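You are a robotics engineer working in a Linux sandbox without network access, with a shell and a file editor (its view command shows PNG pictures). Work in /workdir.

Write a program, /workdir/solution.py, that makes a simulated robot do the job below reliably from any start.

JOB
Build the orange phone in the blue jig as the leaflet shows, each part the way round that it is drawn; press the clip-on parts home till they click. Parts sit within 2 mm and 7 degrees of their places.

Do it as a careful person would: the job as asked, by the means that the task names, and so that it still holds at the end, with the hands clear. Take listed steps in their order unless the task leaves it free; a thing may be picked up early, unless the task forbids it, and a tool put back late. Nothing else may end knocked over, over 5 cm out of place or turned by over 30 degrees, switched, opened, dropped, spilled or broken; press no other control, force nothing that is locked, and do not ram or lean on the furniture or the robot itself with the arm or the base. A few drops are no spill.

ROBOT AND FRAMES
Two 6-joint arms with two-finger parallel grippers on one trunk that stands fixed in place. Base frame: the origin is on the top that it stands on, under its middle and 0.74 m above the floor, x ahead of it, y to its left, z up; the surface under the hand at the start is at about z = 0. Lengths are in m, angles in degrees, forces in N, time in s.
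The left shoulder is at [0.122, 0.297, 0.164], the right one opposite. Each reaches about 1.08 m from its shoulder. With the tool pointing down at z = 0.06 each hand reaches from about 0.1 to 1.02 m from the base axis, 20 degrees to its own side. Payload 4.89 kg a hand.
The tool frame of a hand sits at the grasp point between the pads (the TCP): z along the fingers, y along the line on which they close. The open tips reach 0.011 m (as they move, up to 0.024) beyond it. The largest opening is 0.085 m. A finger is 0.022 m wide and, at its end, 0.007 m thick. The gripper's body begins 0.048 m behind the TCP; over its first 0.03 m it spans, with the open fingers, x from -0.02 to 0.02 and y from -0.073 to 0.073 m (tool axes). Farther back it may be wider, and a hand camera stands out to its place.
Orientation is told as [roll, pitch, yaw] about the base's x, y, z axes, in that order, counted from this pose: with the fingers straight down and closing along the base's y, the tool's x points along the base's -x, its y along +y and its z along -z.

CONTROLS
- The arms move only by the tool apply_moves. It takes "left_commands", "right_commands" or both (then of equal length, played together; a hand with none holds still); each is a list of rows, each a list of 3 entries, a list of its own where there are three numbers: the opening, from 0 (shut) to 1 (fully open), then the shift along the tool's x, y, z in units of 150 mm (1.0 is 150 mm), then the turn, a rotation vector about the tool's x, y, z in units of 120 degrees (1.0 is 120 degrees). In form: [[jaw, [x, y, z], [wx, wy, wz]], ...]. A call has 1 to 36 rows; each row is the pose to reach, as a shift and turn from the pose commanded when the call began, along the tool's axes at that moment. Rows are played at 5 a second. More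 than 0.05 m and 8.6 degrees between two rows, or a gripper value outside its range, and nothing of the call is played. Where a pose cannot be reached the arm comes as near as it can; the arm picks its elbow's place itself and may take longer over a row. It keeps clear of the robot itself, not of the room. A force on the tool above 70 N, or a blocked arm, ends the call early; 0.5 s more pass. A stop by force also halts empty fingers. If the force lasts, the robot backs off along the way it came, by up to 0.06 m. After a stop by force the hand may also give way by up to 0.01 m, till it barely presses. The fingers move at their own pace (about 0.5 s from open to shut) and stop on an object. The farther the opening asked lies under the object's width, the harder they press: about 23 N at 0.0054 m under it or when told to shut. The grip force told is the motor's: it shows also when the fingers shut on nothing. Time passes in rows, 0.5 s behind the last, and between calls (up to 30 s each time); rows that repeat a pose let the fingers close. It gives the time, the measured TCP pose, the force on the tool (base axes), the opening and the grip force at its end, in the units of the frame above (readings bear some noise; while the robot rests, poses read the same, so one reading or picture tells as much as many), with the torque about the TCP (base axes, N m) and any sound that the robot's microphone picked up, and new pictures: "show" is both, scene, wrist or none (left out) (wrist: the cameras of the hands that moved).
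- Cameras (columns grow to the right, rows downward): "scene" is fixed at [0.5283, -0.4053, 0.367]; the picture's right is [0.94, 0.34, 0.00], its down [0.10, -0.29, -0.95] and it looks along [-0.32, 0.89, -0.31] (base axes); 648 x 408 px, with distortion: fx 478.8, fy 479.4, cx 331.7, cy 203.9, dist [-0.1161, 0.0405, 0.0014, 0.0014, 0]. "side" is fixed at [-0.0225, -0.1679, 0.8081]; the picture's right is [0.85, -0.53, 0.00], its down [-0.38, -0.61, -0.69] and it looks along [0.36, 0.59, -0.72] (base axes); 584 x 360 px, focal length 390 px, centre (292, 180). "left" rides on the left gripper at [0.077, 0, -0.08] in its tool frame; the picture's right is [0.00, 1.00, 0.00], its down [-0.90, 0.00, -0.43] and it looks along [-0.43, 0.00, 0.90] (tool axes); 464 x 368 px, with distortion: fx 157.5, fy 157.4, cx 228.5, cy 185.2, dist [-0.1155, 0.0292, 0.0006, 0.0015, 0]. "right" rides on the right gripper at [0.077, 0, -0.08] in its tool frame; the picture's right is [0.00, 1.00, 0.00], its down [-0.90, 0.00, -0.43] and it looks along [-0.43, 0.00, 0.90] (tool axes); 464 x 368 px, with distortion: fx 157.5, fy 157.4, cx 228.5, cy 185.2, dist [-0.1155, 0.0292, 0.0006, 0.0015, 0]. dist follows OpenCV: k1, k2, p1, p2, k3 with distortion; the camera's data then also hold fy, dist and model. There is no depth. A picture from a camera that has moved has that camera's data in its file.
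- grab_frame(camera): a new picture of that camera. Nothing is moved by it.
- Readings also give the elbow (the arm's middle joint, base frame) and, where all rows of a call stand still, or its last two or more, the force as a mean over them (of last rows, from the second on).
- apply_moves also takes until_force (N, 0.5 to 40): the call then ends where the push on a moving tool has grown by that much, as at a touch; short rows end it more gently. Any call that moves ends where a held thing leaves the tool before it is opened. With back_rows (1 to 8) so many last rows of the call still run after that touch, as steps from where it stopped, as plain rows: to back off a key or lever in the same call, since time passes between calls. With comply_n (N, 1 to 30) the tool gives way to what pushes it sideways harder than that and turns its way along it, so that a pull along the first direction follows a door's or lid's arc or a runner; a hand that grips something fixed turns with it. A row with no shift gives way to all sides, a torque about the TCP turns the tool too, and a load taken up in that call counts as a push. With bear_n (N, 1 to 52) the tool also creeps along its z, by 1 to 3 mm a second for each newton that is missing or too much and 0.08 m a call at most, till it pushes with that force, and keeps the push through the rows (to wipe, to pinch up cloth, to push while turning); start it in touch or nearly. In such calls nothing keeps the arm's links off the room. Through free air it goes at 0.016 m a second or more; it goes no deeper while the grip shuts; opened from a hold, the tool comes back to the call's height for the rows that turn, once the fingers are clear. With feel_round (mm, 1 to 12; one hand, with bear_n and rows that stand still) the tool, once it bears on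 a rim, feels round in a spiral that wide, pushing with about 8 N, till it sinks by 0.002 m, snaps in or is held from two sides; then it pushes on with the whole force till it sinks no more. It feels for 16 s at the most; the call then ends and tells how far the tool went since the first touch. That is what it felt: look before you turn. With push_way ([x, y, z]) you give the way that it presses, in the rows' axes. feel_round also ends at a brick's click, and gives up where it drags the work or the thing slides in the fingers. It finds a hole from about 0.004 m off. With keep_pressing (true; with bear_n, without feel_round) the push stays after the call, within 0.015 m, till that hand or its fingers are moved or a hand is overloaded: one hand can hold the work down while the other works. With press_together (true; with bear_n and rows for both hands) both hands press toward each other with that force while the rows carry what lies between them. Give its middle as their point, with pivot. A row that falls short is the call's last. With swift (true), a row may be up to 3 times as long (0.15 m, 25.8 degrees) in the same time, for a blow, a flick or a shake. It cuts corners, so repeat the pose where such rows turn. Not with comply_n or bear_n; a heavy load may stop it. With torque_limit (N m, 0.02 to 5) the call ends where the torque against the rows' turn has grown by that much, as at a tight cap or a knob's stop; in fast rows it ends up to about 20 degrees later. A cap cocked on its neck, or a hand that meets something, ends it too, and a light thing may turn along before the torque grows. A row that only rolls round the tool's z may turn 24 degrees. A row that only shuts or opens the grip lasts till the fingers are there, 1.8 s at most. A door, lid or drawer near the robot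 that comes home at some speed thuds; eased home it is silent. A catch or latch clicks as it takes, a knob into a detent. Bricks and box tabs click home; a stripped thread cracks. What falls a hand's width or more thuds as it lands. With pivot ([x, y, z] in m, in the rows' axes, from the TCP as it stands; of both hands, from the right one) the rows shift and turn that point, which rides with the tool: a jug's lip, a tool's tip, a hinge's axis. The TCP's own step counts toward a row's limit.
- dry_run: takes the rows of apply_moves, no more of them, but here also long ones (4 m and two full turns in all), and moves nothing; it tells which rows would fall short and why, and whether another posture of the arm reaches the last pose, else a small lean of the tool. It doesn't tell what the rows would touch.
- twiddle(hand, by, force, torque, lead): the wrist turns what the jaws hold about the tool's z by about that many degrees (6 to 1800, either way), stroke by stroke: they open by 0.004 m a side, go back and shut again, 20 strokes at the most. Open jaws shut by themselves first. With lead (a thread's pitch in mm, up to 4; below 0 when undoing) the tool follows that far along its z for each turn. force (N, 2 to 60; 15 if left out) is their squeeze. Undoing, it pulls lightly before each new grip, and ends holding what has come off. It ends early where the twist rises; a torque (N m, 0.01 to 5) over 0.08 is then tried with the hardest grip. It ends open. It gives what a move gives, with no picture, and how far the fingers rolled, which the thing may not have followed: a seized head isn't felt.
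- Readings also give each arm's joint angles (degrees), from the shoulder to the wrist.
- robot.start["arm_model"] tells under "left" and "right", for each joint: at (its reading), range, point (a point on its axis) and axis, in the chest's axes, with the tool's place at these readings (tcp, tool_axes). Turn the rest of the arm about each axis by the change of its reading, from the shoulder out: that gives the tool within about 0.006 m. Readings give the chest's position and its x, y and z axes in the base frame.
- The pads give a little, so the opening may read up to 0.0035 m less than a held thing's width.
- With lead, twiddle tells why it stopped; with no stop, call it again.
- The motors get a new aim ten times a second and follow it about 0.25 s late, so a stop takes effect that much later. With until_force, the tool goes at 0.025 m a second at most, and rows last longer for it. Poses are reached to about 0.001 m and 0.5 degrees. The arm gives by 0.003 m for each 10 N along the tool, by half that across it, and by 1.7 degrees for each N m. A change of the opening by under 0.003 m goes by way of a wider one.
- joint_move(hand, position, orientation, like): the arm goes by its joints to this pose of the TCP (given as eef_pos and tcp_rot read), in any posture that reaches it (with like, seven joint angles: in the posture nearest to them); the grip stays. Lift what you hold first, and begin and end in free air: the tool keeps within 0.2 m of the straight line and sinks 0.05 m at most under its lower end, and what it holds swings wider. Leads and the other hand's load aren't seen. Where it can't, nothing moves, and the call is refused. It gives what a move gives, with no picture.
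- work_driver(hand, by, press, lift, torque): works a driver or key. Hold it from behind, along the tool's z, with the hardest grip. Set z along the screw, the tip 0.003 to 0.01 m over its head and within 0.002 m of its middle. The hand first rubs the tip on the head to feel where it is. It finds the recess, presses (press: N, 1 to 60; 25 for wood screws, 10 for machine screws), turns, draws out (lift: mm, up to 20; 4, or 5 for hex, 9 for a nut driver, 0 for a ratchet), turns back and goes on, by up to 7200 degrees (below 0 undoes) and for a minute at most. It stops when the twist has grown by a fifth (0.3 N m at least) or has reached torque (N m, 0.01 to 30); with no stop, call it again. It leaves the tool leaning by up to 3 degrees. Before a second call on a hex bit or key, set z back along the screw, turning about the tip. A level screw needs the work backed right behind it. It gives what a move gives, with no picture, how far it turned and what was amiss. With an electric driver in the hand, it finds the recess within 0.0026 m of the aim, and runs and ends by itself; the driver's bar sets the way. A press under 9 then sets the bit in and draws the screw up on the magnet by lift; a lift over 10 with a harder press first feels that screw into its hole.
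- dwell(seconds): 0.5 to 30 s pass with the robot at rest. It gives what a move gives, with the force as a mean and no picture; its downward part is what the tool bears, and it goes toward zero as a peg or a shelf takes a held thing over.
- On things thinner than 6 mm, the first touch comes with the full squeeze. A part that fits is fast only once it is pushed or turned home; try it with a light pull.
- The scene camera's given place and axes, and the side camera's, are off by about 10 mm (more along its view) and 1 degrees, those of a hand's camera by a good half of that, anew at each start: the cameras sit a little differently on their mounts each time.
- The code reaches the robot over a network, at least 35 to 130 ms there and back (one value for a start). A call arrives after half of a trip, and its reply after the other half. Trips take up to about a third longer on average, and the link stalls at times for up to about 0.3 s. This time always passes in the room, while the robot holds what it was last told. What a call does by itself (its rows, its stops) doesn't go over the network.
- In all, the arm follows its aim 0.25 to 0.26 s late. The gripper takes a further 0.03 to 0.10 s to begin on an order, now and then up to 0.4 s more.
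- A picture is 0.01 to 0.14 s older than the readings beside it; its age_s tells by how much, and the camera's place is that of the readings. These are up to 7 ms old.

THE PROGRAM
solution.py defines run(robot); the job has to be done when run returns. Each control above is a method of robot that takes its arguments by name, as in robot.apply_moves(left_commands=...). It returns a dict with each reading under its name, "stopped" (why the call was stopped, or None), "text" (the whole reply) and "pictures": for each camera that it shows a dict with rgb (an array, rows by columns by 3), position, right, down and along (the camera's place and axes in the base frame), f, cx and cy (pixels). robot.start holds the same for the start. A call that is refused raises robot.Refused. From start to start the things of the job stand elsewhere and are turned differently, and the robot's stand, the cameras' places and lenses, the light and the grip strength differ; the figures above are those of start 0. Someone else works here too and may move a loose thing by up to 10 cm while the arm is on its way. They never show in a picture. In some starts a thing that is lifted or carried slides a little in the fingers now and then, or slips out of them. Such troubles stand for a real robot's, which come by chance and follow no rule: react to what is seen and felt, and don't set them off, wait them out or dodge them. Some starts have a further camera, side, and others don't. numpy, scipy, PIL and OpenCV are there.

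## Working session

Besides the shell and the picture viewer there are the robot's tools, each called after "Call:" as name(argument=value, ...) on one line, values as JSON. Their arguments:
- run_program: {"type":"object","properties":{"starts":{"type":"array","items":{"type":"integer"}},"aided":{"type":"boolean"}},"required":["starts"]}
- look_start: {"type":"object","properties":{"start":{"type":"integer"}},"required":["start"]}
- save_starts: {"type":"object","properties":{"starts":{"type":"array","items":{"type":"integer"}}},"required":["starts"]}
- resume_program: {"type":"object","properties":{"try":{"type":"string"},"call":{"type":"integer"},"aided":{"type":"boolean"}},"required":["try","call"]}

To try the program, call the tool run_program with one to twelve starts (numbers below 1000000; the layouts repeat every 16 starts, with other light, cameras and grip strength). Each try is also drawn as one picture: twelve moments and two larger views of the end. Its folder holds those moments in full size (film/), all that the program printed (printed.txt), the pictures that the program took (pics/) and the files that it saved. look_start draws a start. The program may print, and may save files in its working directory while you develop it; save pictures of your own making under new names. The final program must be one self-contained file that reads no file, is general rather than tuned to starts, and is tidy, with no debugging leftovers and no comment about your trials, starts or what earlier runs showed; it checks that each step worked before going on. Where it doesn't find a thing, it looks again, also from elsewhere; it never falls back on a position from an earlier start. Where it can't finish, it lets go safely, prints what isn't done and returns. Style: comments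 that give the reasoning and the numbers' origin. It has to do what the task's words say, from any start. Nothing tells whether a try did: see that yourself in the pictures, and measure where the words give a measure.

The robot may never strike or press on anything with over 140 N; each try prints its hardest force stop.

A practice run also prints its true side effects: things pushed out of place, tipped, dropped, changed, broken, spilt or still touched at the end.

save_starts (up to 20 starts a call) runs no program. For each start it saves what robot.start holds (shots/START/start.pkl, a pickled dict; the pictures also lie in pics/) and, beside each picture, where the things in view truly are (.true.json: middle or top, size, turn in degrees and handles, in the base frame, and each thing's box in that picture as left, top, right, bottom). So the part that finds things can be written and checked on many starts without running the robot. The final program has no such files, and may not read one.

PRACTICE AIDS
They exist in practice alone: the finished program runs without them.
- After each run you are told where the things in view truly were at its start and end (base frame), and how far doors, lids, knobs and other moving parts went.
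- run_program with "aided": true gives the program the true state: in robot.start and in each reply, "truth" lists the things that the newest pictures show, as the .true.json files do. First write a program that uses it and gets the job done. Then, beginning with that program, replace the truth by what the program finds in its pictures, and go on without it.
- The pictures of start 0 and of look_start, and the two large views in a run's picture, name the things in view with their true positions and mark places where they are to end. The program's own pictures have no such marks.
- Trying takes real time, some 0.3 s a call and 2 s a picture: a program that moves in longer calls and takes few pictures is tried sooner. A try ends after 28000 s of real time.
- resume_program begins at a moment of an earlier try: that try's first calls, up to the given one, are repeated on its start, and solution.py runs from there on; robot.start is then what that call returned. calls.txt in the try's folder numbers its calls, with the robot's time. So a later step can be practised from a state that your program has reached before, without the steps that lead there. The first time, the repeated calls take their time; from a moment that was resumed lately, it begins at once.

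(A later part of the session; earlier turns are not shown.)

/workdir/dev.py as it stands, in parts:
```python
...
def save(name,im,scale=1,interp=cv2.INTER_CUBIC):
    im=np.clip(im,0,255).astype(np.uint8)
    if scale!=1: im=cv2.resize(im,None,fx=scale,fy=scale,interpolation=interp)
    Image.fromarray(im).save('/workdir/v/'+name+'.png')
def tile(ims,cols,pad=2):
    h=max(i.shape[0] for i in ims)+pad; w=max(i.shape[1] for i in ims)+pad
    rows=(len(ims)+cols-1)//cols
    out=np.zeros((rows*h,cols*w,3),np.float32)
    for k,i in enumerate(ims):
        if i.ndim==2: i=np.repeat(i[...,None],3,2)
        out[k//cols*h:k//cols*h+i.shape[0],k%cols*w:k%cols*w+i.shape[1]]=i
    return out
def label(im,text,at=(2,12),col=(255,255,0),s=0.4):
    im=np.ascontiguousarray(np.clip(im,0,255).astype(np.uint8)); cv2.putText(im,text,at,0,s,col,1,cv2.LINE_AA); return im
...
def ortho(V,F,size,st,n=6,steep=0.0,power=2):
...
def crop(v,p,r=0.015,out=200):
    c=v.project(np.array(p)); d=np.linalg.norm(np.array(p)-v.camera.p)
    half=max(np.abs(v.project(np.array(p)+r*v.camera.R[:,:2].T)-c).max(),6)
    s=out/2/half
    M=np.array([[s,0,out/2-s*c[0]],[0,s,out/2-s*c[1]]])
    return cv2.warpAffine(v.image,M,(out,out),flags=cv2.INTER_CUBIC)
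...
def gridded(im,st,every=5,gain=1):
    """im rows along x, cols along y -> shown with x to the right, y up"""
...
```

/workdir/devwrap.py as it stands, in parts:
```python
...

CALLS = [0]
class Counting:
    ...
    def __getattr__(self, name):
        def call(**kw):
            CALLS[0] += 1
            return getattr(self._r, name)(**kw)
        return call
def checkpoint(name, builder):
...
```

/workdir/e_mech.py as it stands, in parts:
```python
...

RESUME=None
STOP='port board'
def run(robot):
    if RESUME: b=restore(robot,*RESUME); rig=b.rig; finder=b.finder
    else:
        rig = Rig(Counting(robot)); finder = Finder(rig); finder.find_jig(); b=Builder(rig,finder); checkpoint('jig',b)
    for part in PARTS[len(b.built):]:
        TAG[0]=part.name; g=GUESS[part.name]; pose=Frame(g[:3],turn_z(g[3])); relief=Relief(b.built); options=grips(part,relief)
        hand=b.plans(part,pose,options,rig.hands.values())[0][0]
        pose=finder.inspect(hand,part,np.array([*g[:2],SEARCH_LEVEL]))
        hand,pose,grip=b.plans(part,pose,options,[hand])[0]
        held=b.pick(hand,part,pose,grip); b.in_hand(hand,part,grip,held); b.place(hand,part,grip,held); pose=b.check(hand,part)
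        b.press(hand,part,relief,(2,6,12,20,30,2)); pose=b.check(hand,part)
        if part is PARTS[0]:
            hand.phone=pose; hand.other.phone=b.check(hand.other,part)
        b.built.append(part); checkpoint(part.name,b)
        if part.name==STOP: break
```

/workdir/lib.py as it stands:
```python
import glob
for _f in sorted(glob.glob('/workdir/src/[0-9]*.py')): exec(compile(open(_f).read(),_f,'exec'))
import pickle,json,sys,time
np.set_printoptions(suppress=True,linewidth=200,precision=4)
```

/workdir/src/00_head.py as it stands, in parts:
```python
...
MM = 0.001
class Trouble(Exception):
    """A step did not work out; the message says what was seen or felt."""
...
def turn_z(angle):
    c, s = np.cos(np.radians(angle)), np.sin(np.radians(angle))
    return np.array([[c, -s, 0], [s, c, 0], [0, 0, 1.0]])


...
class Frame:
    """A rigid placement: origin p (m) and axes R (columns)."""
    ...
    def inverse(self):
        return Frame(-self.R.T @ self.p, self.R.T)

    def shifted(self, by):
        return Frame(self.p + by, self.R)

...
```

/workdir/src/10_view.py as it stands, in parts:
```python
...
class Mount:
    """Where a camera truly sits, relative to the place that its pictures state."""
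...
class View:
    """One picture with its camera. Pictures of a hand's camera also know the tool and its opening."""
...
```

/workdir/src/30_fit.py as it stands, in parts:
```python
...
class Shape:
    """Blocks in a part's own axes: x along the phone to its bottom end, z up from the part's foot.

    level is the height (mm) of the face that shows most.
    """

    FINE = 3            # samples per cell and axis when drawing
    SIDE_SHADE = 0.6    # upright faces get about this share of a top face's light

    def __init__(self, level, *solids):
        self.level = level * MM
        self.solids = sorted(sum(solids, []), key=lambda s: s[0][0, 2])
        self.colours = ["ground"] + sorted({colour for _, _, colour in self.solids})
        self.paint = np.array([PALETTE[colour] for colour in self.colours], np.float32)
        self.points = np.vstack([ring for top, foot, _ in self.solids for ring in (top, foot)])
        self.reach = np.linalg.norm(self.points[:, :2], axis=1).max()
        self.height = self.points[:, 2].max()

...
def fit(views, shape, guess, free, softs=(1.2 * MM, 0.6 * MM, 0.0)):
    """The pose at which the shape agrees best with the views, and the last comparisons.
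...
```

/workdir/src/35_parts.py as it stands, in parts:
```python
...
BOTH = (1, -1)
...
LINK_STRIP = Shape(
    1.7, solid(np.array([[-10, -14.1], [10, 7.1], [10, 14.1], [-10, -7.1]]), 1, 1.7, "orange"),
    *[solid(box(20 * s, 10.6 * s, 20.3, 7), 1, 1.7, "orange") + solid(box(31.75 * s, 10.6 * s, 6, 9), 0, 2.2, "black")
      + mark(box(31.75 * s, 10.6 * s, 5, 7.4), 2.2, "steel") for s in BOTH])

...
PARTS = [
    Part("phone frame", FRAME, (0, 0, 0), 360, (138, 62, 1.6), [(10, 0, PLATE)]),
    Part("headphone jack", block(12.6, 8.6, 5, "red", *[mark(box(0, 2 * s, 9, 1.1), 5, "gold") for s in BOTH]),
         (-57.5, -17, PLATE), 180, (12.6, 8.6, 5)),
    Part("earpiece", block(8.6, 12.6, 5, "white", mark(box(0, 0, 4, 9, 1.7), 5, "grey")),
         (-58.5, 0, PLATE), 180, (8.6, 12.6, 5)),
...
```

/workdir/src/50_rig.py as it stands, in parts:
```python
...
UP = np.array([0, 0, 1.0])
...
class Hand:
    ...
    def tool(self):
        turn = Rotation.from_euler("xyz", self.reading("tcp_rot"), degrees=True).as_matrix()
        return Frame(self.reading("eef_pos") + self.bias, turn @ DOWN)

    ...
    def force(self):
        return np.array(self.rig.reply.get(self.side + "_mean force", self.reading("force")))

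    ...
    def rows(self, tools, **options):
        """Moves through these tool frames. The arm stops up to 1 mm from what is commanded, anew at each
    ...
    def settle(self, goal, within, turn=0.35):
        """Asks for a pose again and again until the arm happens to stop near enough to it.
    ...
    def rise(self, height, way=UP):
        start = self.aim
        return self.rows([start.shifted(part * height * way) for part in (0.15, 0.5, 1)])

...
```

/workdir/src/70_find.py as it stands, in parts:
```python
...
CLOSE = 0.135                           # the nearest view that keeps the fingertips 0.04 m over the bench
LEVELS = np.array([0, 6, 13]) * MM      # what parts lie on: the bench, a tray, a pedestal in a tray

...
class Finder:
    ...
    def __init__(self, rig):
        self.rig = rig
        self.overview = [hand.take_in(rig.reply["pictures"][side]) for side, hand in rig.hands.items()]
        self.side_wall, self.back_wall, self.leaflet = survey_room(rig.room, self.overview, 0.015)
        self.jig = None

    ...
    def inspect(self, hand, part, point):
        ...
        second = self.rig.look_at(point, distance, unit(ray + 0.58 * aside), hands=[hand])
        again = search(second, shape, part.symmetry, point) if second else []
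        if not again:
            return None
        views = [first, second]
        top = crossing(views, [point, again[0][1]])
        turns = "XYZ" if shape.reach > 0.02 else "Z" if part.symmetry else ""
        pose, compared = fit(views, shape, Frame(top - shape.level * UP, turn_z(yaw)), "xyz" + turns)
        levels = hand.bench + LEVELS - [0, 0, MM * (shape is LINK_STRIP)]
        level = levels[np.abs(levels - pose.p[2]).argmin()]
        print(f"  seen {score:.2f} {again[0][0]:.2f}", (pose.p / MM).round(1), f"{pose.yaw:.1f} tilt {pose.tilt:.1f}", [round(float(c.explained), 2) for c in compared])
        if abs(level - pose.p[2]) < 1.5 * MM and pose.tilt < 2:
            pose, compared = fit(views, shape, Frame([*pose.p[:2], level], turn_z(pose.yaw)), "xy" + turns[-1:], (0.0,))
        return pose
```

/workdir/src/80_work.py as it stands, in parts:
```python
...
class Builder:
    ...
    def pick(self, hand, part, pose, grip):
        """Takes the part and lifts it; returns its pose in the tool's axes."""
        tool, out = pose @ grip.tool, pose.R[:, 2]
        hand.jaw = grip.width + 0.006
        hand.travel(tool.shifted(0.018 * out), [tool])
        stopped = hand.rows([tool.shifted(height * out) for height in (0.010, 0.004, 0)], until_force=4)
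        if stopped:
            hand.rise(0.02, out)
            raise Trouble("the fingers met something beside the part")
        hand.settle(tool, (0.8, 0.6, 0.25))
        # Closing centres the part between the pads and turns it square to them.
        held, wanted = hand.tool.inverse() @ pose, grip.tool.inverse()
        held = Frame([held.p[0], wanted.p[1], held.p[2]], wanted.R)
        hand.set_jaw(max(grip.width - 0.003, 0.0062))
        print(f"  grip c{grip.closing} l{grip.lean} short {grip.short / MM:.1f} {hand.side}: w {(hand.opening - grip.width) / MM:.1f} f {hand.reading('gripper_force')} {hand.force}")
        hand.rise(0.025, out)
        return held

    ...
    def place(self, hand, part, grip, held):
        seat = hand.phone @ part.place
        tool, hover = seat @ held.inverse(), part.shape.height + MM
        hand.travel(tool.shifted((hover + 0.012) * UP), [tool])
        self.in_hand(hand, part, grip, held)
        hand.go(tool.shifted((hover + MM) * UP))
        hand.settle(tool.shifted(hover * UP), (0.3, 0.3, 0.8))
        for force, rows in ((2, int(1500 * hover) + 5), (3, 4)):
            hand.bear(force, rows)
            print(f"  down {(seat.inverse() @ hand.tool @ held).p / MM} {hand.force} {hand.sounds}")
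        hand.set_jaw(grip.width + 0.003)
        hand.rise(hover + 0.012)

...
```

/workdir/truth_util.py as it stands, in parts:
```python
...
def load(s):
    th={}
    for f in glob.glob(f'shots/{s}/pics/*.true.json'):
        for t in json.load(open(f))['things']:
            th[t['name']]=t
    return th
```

```bash
cd /workdir; head -42 runs/019_start9/printed.txt; cat >> dev.py <<'E'
def loadviews(run,tag=None,final=True):
    out=[]; fh=open(f'/workdir/runs/{run}/views.pkl','rb'); E=[]
    while True:
        try: E.append(pickle.load(fh))
        except EOFError: break
    mounts={}
    for e in E:
        m=mounts.setdefault(e['side'],Mount()); m.error=Frame(*e['mount']); m.known=True
    for e in E:
        if tag is None or e['tag']==tag or e['tag'] in (tag if isinstance(tag,(list,tuple)) else ()):
            pic=dict(e['pic']); pic['rgb']=cv2.imdecode(pic['rgb'],1)
            v=View(pic,mounts[e['side']],e['side'],e['opening']); v.tag=e['tag']; v.by=e['by']; v.time=e['time']; out.append(v)
    return out
def ck(run): return pickle.load(open(f'/workdir/runs/{run}/ck.pkl','rb'))
def rundir(n): return glob.glob(f'/workdir/runs/{n:03d}_*')[0].split('/')[-1]
BY={p.name:p for p in PARTS}
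E
cat > /tmp/a.py <<'E'
import sys; sys.path.insert(0,'/workdir')
from dev import *
V=loadviews('019_start9'); st=ck('019_start9')['port board']; ph=Frame(*st['hands']['right']['phone'])
ims=[]
for v in V:
    if v.tag=='headphone jack' and ('inspect' in v.by or 'in_hand' in v.by):
        ims.append(label(crop(v,v.tool([0,0,0.02]) if 'in_hand' in v.by else (0.273,-0.345,0.015),0.025,330),' '.join(v.by[1:3])))
v=V[-1]; ims.append(label(crop(v,ph([0.054,0,0.005]),0.04,330)*1.5,'end'))
out=tile(ims,5); big=ortho([v for v in V if v.tag in('main board','port board') and 'check' in v.by],ph.shifted([0,0,0.006]),(1000,460),0.00015)
save('a',tile([out,gridded(big,0.00015,10,1.6)],1))
E
python3 /tmp/a.py
```

```text
  left touch -0.57 [-0.82  0.35  2.99]
  left mount [-4.1   3.82 -7.51] [ 0.16  0.13 -0.59] [330.81 -64.35  -0.57] -89.97 [0.59 0.63 0.45 0.61 0.49 0.6 ]
  right touch -0.29 [-0.44 -0.55  3.09]
  right mount [ 3.52 -8.44  2.55] [-0.14 -0.1  -0.26] [329.63 -65.12  -0.29] -89.94 [0.54 0.61 0.44 0.62 0.51 0.6 ]
== jig: call 46 t 94 cpu 7
  seen 0.32 0.29 [179.7 311.3  12.6] -87.3 tilt 0.1 [0.87, 0.89]
  grip c270 l0 short 0.0 right: w 0.1 f 7.4 [-0.01 -0.26  0.15]
  in hand [-0.12  -0.183 -0.102] [-0.7  0.3 -0. ] expl 0.82 w 0.1
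  in hand [ 0.115 -0.182  0.177] [-0.7  0.1 -0.1] expl 0.68 w 0.1
  down [-0.012 -0.107 -0.154] [0.37 0.12 0.06] []
  down [-0.012 -0.106 -0.254] [ 0.05 -0.09  2.34] []
  placed [ 0.101 -0.055  0.   ] 0.1 expl 0.56 []
  press 1N:0.27 5N:0.17 11N:0.07 18N:-0.13 28N:-0.43 7N:0.17
  placed [-0.109  0.172  0.   ] -0.0 expl 0.58 []
  placed [-0.125  0.324  0.   ] -0.0 expl 0.61 []
== phone frame: call 96 t 184 cpu 12
  seen 0.55 0.36 [ 274.4 -344.5   11. ] 90.2 tilt 0.0 [0.87, 0.82]
  grip c270 l0 short 0.0 left: w 0.5 f 16.3 [0.05 0.26 0.15]
  in hand [ 2.734  0.    -0.   ] [0. 0. 0.] expl 0.51 w -1.6
  in hand [0.702 0.    0.   ] [-0. -0. -0.] expl 0.28 w -1.6
  down [ 0.042 -0.21  -0.103] [-0.06  0.03  0.76] []
  down [ 0.042 -0.256 -0.103] [-0.27  0.44  2.55] []
  placed [-0.109 -0.335  0.   ] -0.1 expl 0.19 []
  press 0N:-2.24 6N:-2.44 11N:-2.54 19N:-2.74 29N:-2.84 7N:-2.34
  placed [ 0.247 -0.171  0.   ] 0.4 expl 0.19 []
== headphone jack: call 140 t 243 cpu 15
  seen 0.81 0.76 [ 335.3 -345.    12.1] 89.6 tilt 0.0 [0.95, 0.83]
  grip c180 l0 short 0.0 right: w 0.5 f 16.3 [ 0.1   0.26 -0.42]
  in hand [ 0.    -0.397  0.   ] [-0. -0.  0.] expl 0.35 w 0.5
  in hand [ 0.    -3.082 -0.   ] [-0. -0. -0.] expl 0.22 w 0.2
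  down [-0.078  0.759  1.583] [-0.12 -0.32  1.33] []
  down [-0.078  0.759  1.583] [-0.39 -0.9   2.62] []
  placed [0.445 0.052 0.   ] -0.0 expl 0.91 []
  press 1N:0.30 5N:0.20 11N:-0.00 18N:-0.20 28N:-0.30 6N:0.30
  placed [0.324 0.071 0.   ] -0.0 expl 0.87 []
== earpiece: call 208 t 323 cpu 18
  seen 0.84 0.53 [ 459.3 -343.7   13.3] -0.2 tilt 0.0 [0.76, 0.66]
  grip c180 l0 short 0.0 right: w 0.6 f 8.6 [ 0.22 -0.06  0.  ]
  in hand [ 0.    -0.091  0.   ] [ 0. -0. -0.] expl 0.77 w 0.6
  in hand [ 0.    -0.203  0.   ] [-0. -0.  0.] expl 0.34 w 0.6
  down [-0.613  0.591  1.256] [ 0.06 -0.43  1.01] []
  down [-0.413  0.591  1.056] [ 0.03 -0.79  2.57] []
```

View /workdir/v/a.png

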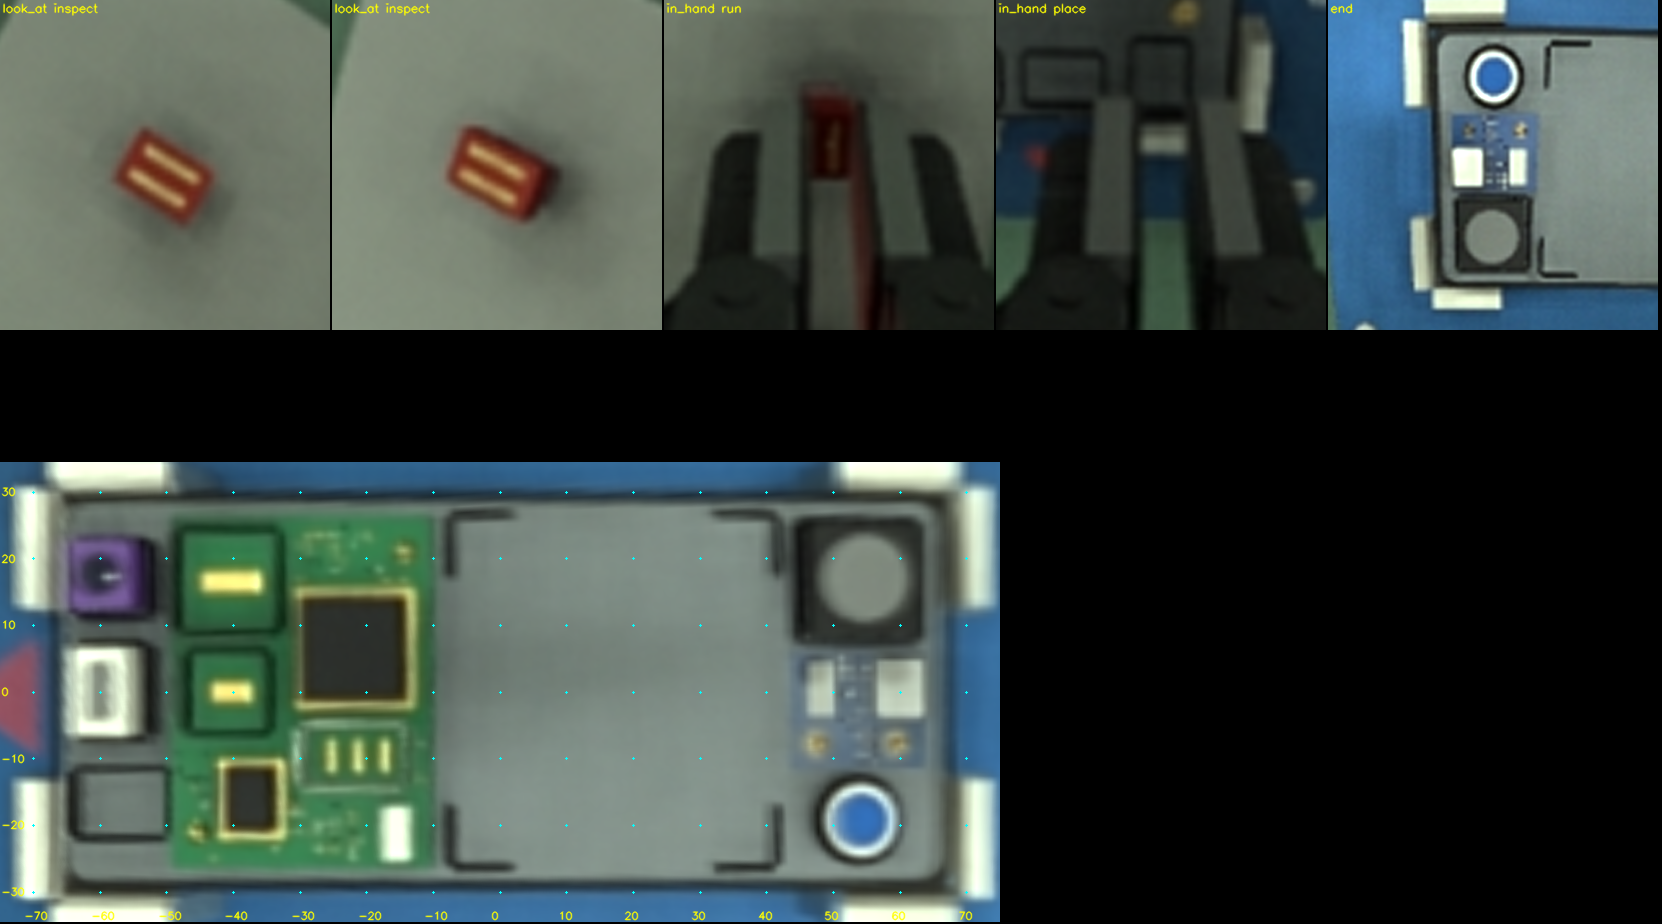

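```bash
cd /workdir; python3 - <<'E'
s=open('src/80_work.py').read()
old=s[s.index('        stopped = hand.rows([tool.shifted(height * out)'):s.index('        hand.settle(tool, (0.8, 0.6, 0.25))')]
s=s.replace(old,'''        # An arm's height reading may be 1.5 mm off in places, which is more than a grip can spare. So the
        # open fingers first feel for the tray or bench beside a part that lies level.
        stand = (PEDESTAL - part.shape.sag) * (pose.p[2] - hand.bench > 0.01)
        floor = stand - grip.under if pose.tilt < 0.1 else -0.0025
        hand.rows([tool.shifted(height * out) for height in (0.010, 0.003, -floor, -floor - 0.0025)], until_force=8)
        miss = (hand.tool.p - tool.p) @ out + floor
        print(f"  floor {miss / MM:.2f} {hand.force}")
        if hand.force[2] > 1.5:
            if miss > 0.0025 or pose.tilt > 0.1:
                hand.rise(0.03, out)
                raise Trouble("the fingers met something beside the part")
            pose, tool = pose.shifted(miss * UP), tool.shifted(miss * UP)
        hand.rows([tool])
''')
s=s.replace('''        hand.settle(tool.shifted(hover * UP), (0.3, 0.3, 0.8))
''','''        hand.settle(tool.shifted(hover * UP), (0.3, 0.3, 0.8))
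        print(f"  over {(seat.inverse() @ hand.tool @ held).p / MM}")
''')
open('src/80_work.py','w').write(s)
s=open('src/70_find.py').read()
s=s.replace('''LEVELS = np''','''PEDESTAL = 0.007
LEVELS = np''')
s=s.replace('[0, 0, MM * (shape is LINK_STRIP)]','[0, 0, shape.sag]')
s=s.replace('abs(level - pose.p[2]) < 1.5 * MM and pose.tilt < 2','abs(level - pose.p[2]) < 2.5 * MM and pose.tilt < 1.5')
s=s.replace('''            pose, compared = fit(views, shape, Frame([*pose.p[:2], level], turn_z(pose.yaw)), "xy" + turns[-1:], (0.0,))
''','''            pose, compared = fit(views, shape, Frame(pose.p, turn_z(pose.yaw)), "xyz" + turns[-1:], (0.0,))
''')
open('src/70_find.py','w').write(s)
s=open('src/30_fit.py').read()
s=s.replace('''    def __init__(self, level, *solids):
        self.level = level * MM''','''    def __init__(self, level, *solids, sag=0.0):
        self.level, self.sag = level * MM, sag * MM''')
s=s.replace("level is the height (mm) of the face that shows most.","level is the height (mm) of the face that shows most; sag is how far the foot hangs below a pedestal.")
open('src/30_fit.py','w').write(s)
s=open('src/35_parts.py').read()
s=s.replace('''2.2, "steel") for s in BOTH])''','''2.2, "steel") for s in BOTH], sag=1)''')
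open('src/35_parts.py','w').write(s)
s=open('devwrap.py').read()
s=s.replace('''            return getattr(self._r, name)(**kw)
''','''            r = getattr(self._r, name)(**kw)
            odd = [l for l in r['text'].splitlines() if not l.startswith(('time_s', 'left_', 'right_', 'chest'))]
            if odd and SHOW_ODD: print('   >>', CALLS[0], ' / '.join(odd)[:300])
            return r
''').replace("CALLS = [0]","CALLS = [0]; SHOW_ODD = True")
open('devwrap.py','w').write(s)
s=open('e_mech.py').read()
s=s.replace("RESUME=None","RESUME=('019_start9','port board')").replace("STOP='port board'","STOP='link strip'")
s=s.replace("    for part in PARTS[len(b.built):]:","    if RESUME[0]=='019_start9': b.built.remove(PARTS[1])\n    for part in [p for p in PARTS if p not in b.built]:")
open('e_mech.py','w').write(s)
E
./build.sh devwrap.py e_mech.py
```

```text
(no output)
```

Call:
resume_program(try="019_start9", call=443)

```text
start 9: the program ran to its end; ended at 1132 s after 390 calls; force stops 0; side effects: none; picture: runs/020_start9/film.png
truly, at the start (base frame, m): phone frame middle [0.18, 0.311, 0.017], turned -87.0 degrees; earpiece middle [0.335, -0.345, 0.016], turned -91.0 degrees; selfie camera middle [0.459, -0.344, 0.016], turned -91.0 degrees; headphone jack middle [0.273, -0.345, 0.016], turned -90.0 degrees; loudspeaker middle [0.273, -0.283, 0.016], turned -86.0 degrees; vibration motor middle [0.397, -0.282, 0.015], turned -88.0 degrees; green main board middle [0.185, 0.184, 0.015], turned -86.0 degrees; blue port board middle [0.282, 0.143, 0.015], turned -92.0 degrees; teal battery middle [0.273, 0.353, 0.016], turned -84.0 degrees; fingerprint reader middle [0.397, -0.344, 0.015], turned -92.0 degrees; main camera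 middle [0.272, -0.221, 0.016], turned -91.0 degrees; wide camera middle [0.458, -0.22, 0.016], turned -88.0 degrees; square shield middle [0.334, -0.221, 0.015], turned -92.0 degrees; copper shield middle [0.459, -0.282, 0.015], turned -93.0 degrees; card reader middle [0.147, -0.117, 0.002], turned 81.0 degrees; orange link strip middle [0.376, 0.172, 0.013], turned -85.0 degrees
truly, at the end (base frame, m): phone frame middle [0.33, -0.065, 0.02], turned -90.0 degrees; earpiece middle [0.33, -0.006, 0.022], turned -90.0 degrees; selfie camera middle [0.347, -0.006, 0.022], turned -90.0 degrees; headphone jack middle [0.313, -0.007, 0.022], turned -90.0 degrees; loudspeaker middle [0.347, -0.119, 0.022], turned -90.0 degrees; vibration motor middle [0.311, -0.119, 0.022], turned -89.0 degrees; green main board middle [0.33, -0.035, 0.023], turned -90.0 degrees; blue port board middle [0.327, -0.119, 0.023], turned -89.0 degrees; teal battery middle [0.273, 0.353, 0.016], turned -84.0 degrees; fingerprint reader middle [0.398, -0.344, 0.015], turned -92.0 degrees; main camera middle [0.347, -0.025, 0.025], turned -90.0 degrees; wide camera middle [0.33, -0.025, 0.025], turned -90.0 degrees; square shield middle [0.337, -0.043, 0.024], turned -90.0 degrees; copper shield middle [0.314, -0.028, 0.024], turned -90.0 degrees; card reader middle [0.321, -0.044, 0.024], turned 90.0 degrees; orange link strip middle [0.32, -0.082, 0.025], turned -88.0 degrees
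joints allow a turn about the tool's z of: [320.0, -20.0]
   >> 804 right joints allow a turn about the tool's z of: [320.0, -20.0]
   >> 805 right joints allow a turn about the tool's z of: [320.0, -20.0]
   >> 806 right joints allow a turn about the tool's z of: [320.0, -20.0]
   >> 807 right joints allow a turn about the tool's z of: [320.0, -20.0]
   >> 808 right joints allow a turn about the tool's z of: [320.0, -20.0]
   >> 809 right joints allow a turn about the tool's z of: [320.0, -20.0]
   >> 810 right joints allow a turn about the tool's z of: [320.0, -20.0]
   >> 811 right joints allow a turn about the tool's z of: [320.0, -20.0]
   >> 812 right joints allow a turn about the tool's z of: [320.0, -20.0]
   >> 813 right joints allow a turn about the tool's z of: [320.0, -20.0]
   >> 814 right joints allow a turn about the tool's z of: [320.0, -20.0]
   >> 815 right joints allow a turn about the tool's z of: [320.0, -20.0] / heard: snap
   >> 816 right joints allow a turn about the tool's z of: [320.0, -20.0]
   >> 817 right joints allow a turn about the tool's z of: [320.0, -20.0]
   >> 818 right joints allow a turn about the tool's z of: [320.0, -20.0]
  press 1N:0.23 5N:0.13 11N:-0.17 19N:-0.27 29N:-0.47 7N:0.23
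   >> 819 right joints allow a turn about the tool's z of: [320.0, -20.0]
   >> 820 right joints allow a turn about the tool's z of: [310.0, -30.0]
   >> 821 right joints allow a turn about the tool's z of: [310.0, -30.0]
   >> 822 right joints allow a turn about the tool's z of: [310.0, -30.0]
   >> 823 right joints allow a turn about the tool's z of: [310.0, -30.0]
   >> 824 right joints allow a turn about the tool's z of: [310.0, -30.0]
   >> 825 right joints allow a turn about the tool's z of: [310.0, -30.0]
   >> 826 right joints allow a turn about the tool's z of: [310.0, -30.0]
   >> 827 right joints allow a turn about the tool's z of: [310.0, -30.0]
   >> 828 right joints allow a turn about the tool's z of: [310.0, -30.0]
   >> 829 right joints allow a turn about the tool's z of: [310.0, -30.0]
   >> 830 right joints allow a turn about the tool's z of: [310.0, -30.0]
  press 1N:0.23 5N:0.13 12N:-0.17 18N:-0.27 29N:-0.57 6N:0.33
   >> 831 right joints allow a turn about the tool's z of: [310.0, -30.0]
   >> 832 right joints allow a turn about the tool's z of: [310.0, -30.0]
   >> 833 right joints allow a turn about the tool's z of: [310.0, -30.0]
  placed [0.    0.232 0.   ] 1.9 expl 0.82 []
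== link strip: call 833 t 1132 cpu 18
```

```bash
cd /workdir; ls; ls runs; wc -l src/*; grep -v "joints allow" runs/020_start9/printed.txt | head -300
```

```text
__pycache__
ba0.py
base.py
build.sh
dev.py
devwrap.py
e_mech.py
e_survey.py
exp.py
fake.py
geo.py
jigs.pkl
leaf.py
leaf2.py
lib.py
models0.py
ortho0.py
pics
pos9.pkl
runs
shapefit.py
shots
solution.py
src
start0
truth_util.py
v
002_start1
003_start9
004_start9
005_start9
006_start9
007_start9
008_start9
009_start9
010_start9
011_start9
012_start9
013_start9
014_start9
015_start9
016_start9
017_start9
018_start9
019_start9
020_start9
   69 src/00_head.py
  111 src/10_view.py
   55 src/20_room.py
  190 src/30_fit.py
  126 src/35_parts.py
   61 src/38_search.py
  207 src/40_kin.py
  219 src/50_rig.py
   87 src/60_grips.py
  121 src/70_find.py
  106 src/80_work.py
 1352 total
  seen 0.50 0.53 [ 273.2 -346.1   12.5] 89.8 tilt 0.0 [0.93, 0.86]
  floor -0.10 [ 0.8 -0.8  0. ]
  grip c180 l12 short 0.2 right: w 0.8 f 8.9 [-0.01  0.   -0.02]
  in hand [ 0.    -0.162 -0.   ] [ 0. -0. -0.] expl 0.71 w 0.8
  in hand [ 0.    -0.002  0.   ] [-0. -0. -0.] expl 0.19 w 0.8
  over [-0.129  0.356  6.089]
  down [-0.481  0.656  0.288] [-0.27 -0.07  1.03] []
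  down [-0.481  0.656  0.288] [-0.57 -0.09  2.72] []
  placed [0.358 0.011 0.   ] 0.2 expl 0.79 []
  press 1N:0.32 5N:0.22 11N:0.02 19N:-0.38 29N:-0.58 7N:0.22
  placed [0.237 0.3   0.   ] 0.6 expl 0.80 []
== headphone jack: call 501 t 692 cpu 3
  seen 0.78 0.71 [ 457.8 -219.6   12.1] 2.7 tilt 0.0 [0.76, 0.74]
  floor 0.42 [-0.5  0.   1. ]
  grip c270 l0 short 0.3 right: w 0.6 f 8.9 [-0.11 -0.25  0.12]
  in hand [-0.714  0.     0.   ] [ 0.  0. -0.] expl 0.62 w 0.6
  in hand [-0.763  0.     0.   ] [-0. -0. -0.] expl 0.57 w 0.6
  over [-0.077  0.208  6.799]
  down [-0.377  0.208  1.099] [-0.06 -0.07  1.06] []
  down [-0.377  0.308  0.999] [-0.78 -0.54  3.04] []
  placed [-0.101  0.537  0.   ] 1.0 expl 0.90 []
  press 1N:0.80 5N:0.70 11N:0.50 19N:0.20 28N:0.00 7N:0.80
  placed [-0.04   0.584  0.   ] -0.1 expl 0.82 []
== wide camera: call 543 t 748 cpu 5
  seen 0.63 0.55 [ 271.9 -221.4   12.5] -1.0 tilt 0.0 [0.78, 0.74]
  floor -0.10 [0.4 0.1 0.7]
  grip c0 l0 short 1.0 right: w 0.2 f 10.0 [-0.11 -0.1   0.09]
  in hand [-0.    -0.188 -0.   ] [-0.  0.  0.] expl 0.82 w 0.2
  in hand [ 0.    -0.092  0.   ] [ 0.  0. -0.] expl 0.11 w 0.2
  over [0.244 0.082 7.404]
  down [0.044 0.238 1.308] [ 0.05 -0.09  1.13] []
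  down [0.04  0.238 1.408] [-0.28 -0.16  2.84] []
  placed [0.259 0.081 0.   ] 0.1 expl 0.03 []
  press 1N:0.81 5N:0.61 10N:0.51 19N:0.41 29N:0.21 7N:0.81
  placed [0.368 0.02  0.   ] -0.4 expl 0.06 []
== main camera: call 584 t 803 cpu 7
  seen 0.73 0.67 [ 334.1 -221.    11.4] -2.4 tilt 0.0 [0.93, 0.5]
  floor 1.10 [0.  0.3 2. ]
  grip c270 l0 short 0.6 right: w 0.3 f 10.1 [-0.12 -0.22 -0.05]
  in hand [-3.267 -0.     0.   ] [ 0. -0.  0.] expl -0.11 w 0.3
  in hand [ 0.244  0.    -0.   ] [ 0. -0. -0.] expl 0.69 w 0.3
  over [-0.016 -0.11   4.46 ]
  down [-0.116  0.09   1.56 ] [ 0.1  -0.06  1.47] []
  down [-0.16  0.19  1.46] [-0.07 -0.05  2.77] []
  placed [-0.027  0.275  0.   ] 0.3 expl 0.87 []
  press 1N:0.80 5N:0.70 11N:0.50 19N:-0.00 28N:-0.10 7N:0.80
  placed [-0.391  0.746  0.   ] -0.1 expl 0.82 []
== square shield: call 626 t 858 cpu 10
  seen 0.80 0.75 [ 147.1 -117.4   -0.6] 82.4 tilt 0.0 [0.89, 0.88]
  floor 0.10 [-0.4  0.3  0.2]
  grip c180 l0 short 0.7 right: w -0.0 f 10.1 [0.2  0.07 0.43]
  in hand [-0.     0.084  0.   ] [-0. -0. -0.] expl 0.50 w -0.0
  in hand [-0.    -0.635  0.   ] [-0.  0.  0.] expl 0.19 w -0.0
  over [0.175 0.364 4.89 ]
  down [0.175 0.364 1.69 ] [-0.15  0.15  1.27] []
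  down [0.175 0.364 1.49 ] [-0.34  0.18  2.56] []
  placed [0.384 0.271 0.   ] -0.0 expl 0.80 []
  press 1N:1.04 5N:0.94 12N:0.64 19N:0.24 28N:0.04 7N:0.94
  placed [0.438 0.23  0.   ] 0.1 expl 0.84 []
== card reader: call 671 t 916 cpu 12
  seen 0.51 0.37 [ 458.8 -281.7   11.7] 89.1 tilt 0.0 [0.39, 0.46]
  floor 0.69 [ 0.2 -0.1  1.1]
  grip c180 l-32 short 0.0 right: w 0.2 f 8.6 [-0.21  0.08  0.98]
  in hand [ 0.     2.496 -0.   ] [ 0. -0. -0.] expl 0.47 w 0.2
  in hand [-0.    -0.137  0.   ] [-0. -0.  0.] expl -0.00 w 0.2
  over [-0.196  0.253  4.608]
  down [ 0.269 -0.047  0.908] [-0.07  0.34  1.38] []
  down [ 0.369 -0.047  0.908] [0.04 0.28 2.51] []
  placed [0.343 0.558 0.   ] -0.0 expl 0.89 []
  press 1N:0.82 5N:0.72 11N:0.52 19N:0.32 29N:0.22 7N:0.82
  placed [0.491 0.787 0.   ] 0.9 expl 0.86 []
== copper shield: call 715 t 978 cpu 14
  seen 0.40 0.42 [274.2 353.8  22.5] -84.2 tilt 23.0 [0.25, 0.17]
  floor -1.80 [-0.3  0.8  0.6]
  grip c90 l0 short 0.0 right: w -2.7 f 0.1 [ 0.02  0.17 -0.03]
  in hand [2.932 1.13  0.849] [ -1.7 -10.9  -2.5] expl -0.11 w -2.7
  in hand [-1.023  0.179  0.014] [-3.   1.3 -2.4] expl -0.05 w -2.7
  over [0.28  0.058 5.673]
  down [ 0.08  -0.002 -2.027] [0.11 0.03 0.55] []
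  down [ 0.02  -0.002 -2.127] [-0.7  -0.13  3.12] []
  placed [-0.442 -0.093  0.   ] -3.4 expl 0.12 []
  press 0N:-2.91 5N:-5.11 12N:-5.31 19N:-5.41 29N:-5.61 7N:-5.01
  placed [-1.131  1.281  0.   ] 0.3 expl 0.13 []
== battery: call 770 t 1047 cpu 17
  seen 0.47 0.52 [375.7 172.2  11.5] 94.9 tilt 3.4 [0.56, 0.61]
  floor -2.73 [ 0.2 -0.4  0.9]
  grip c0 l0 short 2.7 right: w 0.6 f 9.0 [ 0.19 -0.1   0.13]
  in hand [ 0.142 -0.086  0.213] [-1.1  0.   0.9] expl 0.80 w 0.6
  in hand [-0.031  1.38   1.9  ] [-0.5 -1.9  2.5] expl 0.42 w 0.6
  over [0.229 0.237 3.828]
  down [ 0.229 -0.763  3.528] [ 0.07 -0.34  1.79] []
  down [ 0.048 -0.536  3.129] [-0.5  -0.61  3.38] []
  placed [-0.168  0.263  0.   ] 1.4 expl 0.79 []
  press 1N:0.23 5N:0.13 11N:-0.17 19N:-0.27 29N:-0.47 7N:0.23
  press 1N:0.23 5N:0.13 12N:-0.17 18N:-0.27 29N:-0.57 6N:0.33
  placed [0.    0.232 0.   ] 1.9 expl 0.82 []
== link strip: call 833 t 1132 cpu 18
```

```bash
cd /workdir; cat devwrap.py; cat e_mech.py; cat build.sh
```

```text
import pickle, time
np.set_printoptions(suppress=True, linewidth=200, precision=3)
LOG = []
_take_in = Hand.take_in
def _logged(self, picture):
    import sys
    f = sys._getframe(1); names = []
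    while f and len(names) < 5: names.append(f.f_code.co_name); f = f.f_back
    pic = dict(picture); pic['rgb'] = cv2.imencode('.png', np.asarray(picture['rgb'], np.uint8))[1]
    entry = dict(tag=TAG[0], by=names, side=self.side, opening=self.opening, pic=pic, mount=(self.mount.error.p, self.mount.error.R), time=self.rig.reply['time_s'])
    with open('views.pkl', 'ab') as fh: pickle.dump(entry, fh)
    return _take_in(self, picture)
Hand.take_in = _logged
TAG = ['start']

CALLS = [0]; SHOW_ODD = True
class Counting:
    def __init__(self, robot): self._r = robot; self.start = robot.start; self.Refused = robot.Refused
    def __getattr__(self, name):
        def call(**kw):
            CALLS[0] += 1
            r = getattr(self._r, name)(**kw)
            odd = [l for l in r['text'].splitlines() if not l.startswith(('time_s', 'left_', 'right_', 'chest'))]
            if odd and SHOW_ODD: print('   >>', CALLS[0], ' / '.join(odd)[:300])
            return r
        return call
def checkpoint(name, builder):
    rig = builder.rig
    st = dict(calls=CALLS[0], built=[p.name for p in builder.built], room=rig.room.solids, jig=(builder.finder.jig.p, builder.finder.jig.R),
              walls=(builder.finder.side_wall, builder.finder.back_wall, builder.finder.leaflet.p, builder.finder.leaflet.R),
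              hands={s: dict(mount=(h.mount.error.p, h.mount.error.R), bench=h.bench, phone=(h.phone.p, h.phone.R), bias=h.bias, jaw=h.jaw, aim=(h.aim.p, h.aim.R)) for s, h in rig.hands.items()})
    try: allst = pickle.load(open('ck.pkl', 'rb'))
    except FileNotFoundError: allst = {}
    allst[name] = st; pickle.dump(allst, open('ck.pkl', 'wb')); print(f'== {name}: call {CALLS[0]} t {rig.reply["time_s"]:.0f} cpu {time.process_time():.0f}')
def restore(robot, run, name):
    st = pickle.load(open(f'/workdir/runs/{run}/ck.pkl', 'rb'))[name]; CALLS[0] = st['calls']
    rig = Rig(Counting(robot)); finder = Finder.__new__(Finder); finder.rig = rig; finder.jig = Frame(*st['jig']); rig.room.solids = st['room']
    finder.side_wall, finder.back_wall = st['walls'][:2]; finder.leaflet = Frame(*st['walls'][2:]); finder.overview = []
    for s, d in st['hands'].items():
        h = rig.hands[s]; h.mount.error = Frame(*d['mount']); h.mount.known = True; h.bench = d['bench']; h.phone = Frame(*d['phone']); h.bias = d['bias']; h.jaw = d['jaw']; h.aim = Frame(*d['aim'])
    b = Builder(rig, finder); b.built = [p for p in PARTS if p.name in st['built']]
    return b

GUESS={'phone frame':(0.18,0.311,.013,-87),'earpiece':(0.335,-0.345,.013,-91),'selfie camera':(0.459,-0.344,.013,-91),'headphone jack':(0.273,-0.345,.013,-90),
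'loudspeaker':(0.273,-0.283,.013,-86),'vibration motor':(0.397,-0.282,.013,-88),'main board':(0.185,0.184,.013,-86),'port board':(0.282,0.143,.013,-92),
'wide camera':(0.458,-0.22,.013,-88),'main camera':(0.272,-0.221,.013,-91),'square shield':(0.334,-0.221,.013,-92),'card reader':(0.147,-0.117,0,-98),
'copper shield':(0.459,-0.282,.013,-93),'battery':(0.273,0.353,.013,-84),'link strip':(0.376,0.172,.012,-85),'large bracket':(0.2158,-0.109,0,95.9),
'small bracket':(0.116,-0.069,0,-89.3),'fingerprint reader':(0.397,-0.344,.013,-88),'back cover':(0.4394,0.3368,.0037,165.6),'camera cover':(0.3345,-0.283,.013,-90)}

RESUME=('019_start9','port board')
STOP='link strip'
def run(robot):
    if RESUME: b=restore(robot,*RESUME); rig=b.rig; finder=b.finder
    else:
        rig = Rig(Counting(robot)); finder = Finder(rig); finder.find_jig(); b=Builder(rig,finder); checkpoint('jig',b)
    if RESUME[0]=='019_start9': b.built.remove(PARTS[1])
    for part in [p for p in PARTS if p not in b.built]:
        TAG[0]=part.name; g=GUESS[part.name]; pose=Frame(g[:3],turn_z(g[3])); relief=Relief(b.built); options=grips(part,relief)
        hand=b.plans(part,pose,options,rig.hands.values())[0][0]
        pose=finder.inspect(hand,part,np.array([*g[:2],SEARCH_LEVEL]))
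        hand,pose,grip=b.plans(part,pose,options,[hand])[0]
        held=b.pick(hand,part,pose,grip); b.in_hand(hand,part,grip,held); b.place(hand,part,grip,held); pose=b.check(hand,part)
        b.press(hand,part,relief,(2,6,12,20,30,2)); pose=b.check(hand,part)
        if part is PARTS[0]:
            hand.phone=pose; hand.other.phone=b.check(hand.other,part)
        b.built.append(part); checkpoint(part.name,b)
        if part.name==STOP: break
#!/bin/bash
# build.sh [extra files]: solution.py = src + extras
cd /workdir; cat src/[0-9]*.py "$@" > solution.py; python3 -m py_compile solution.py
```

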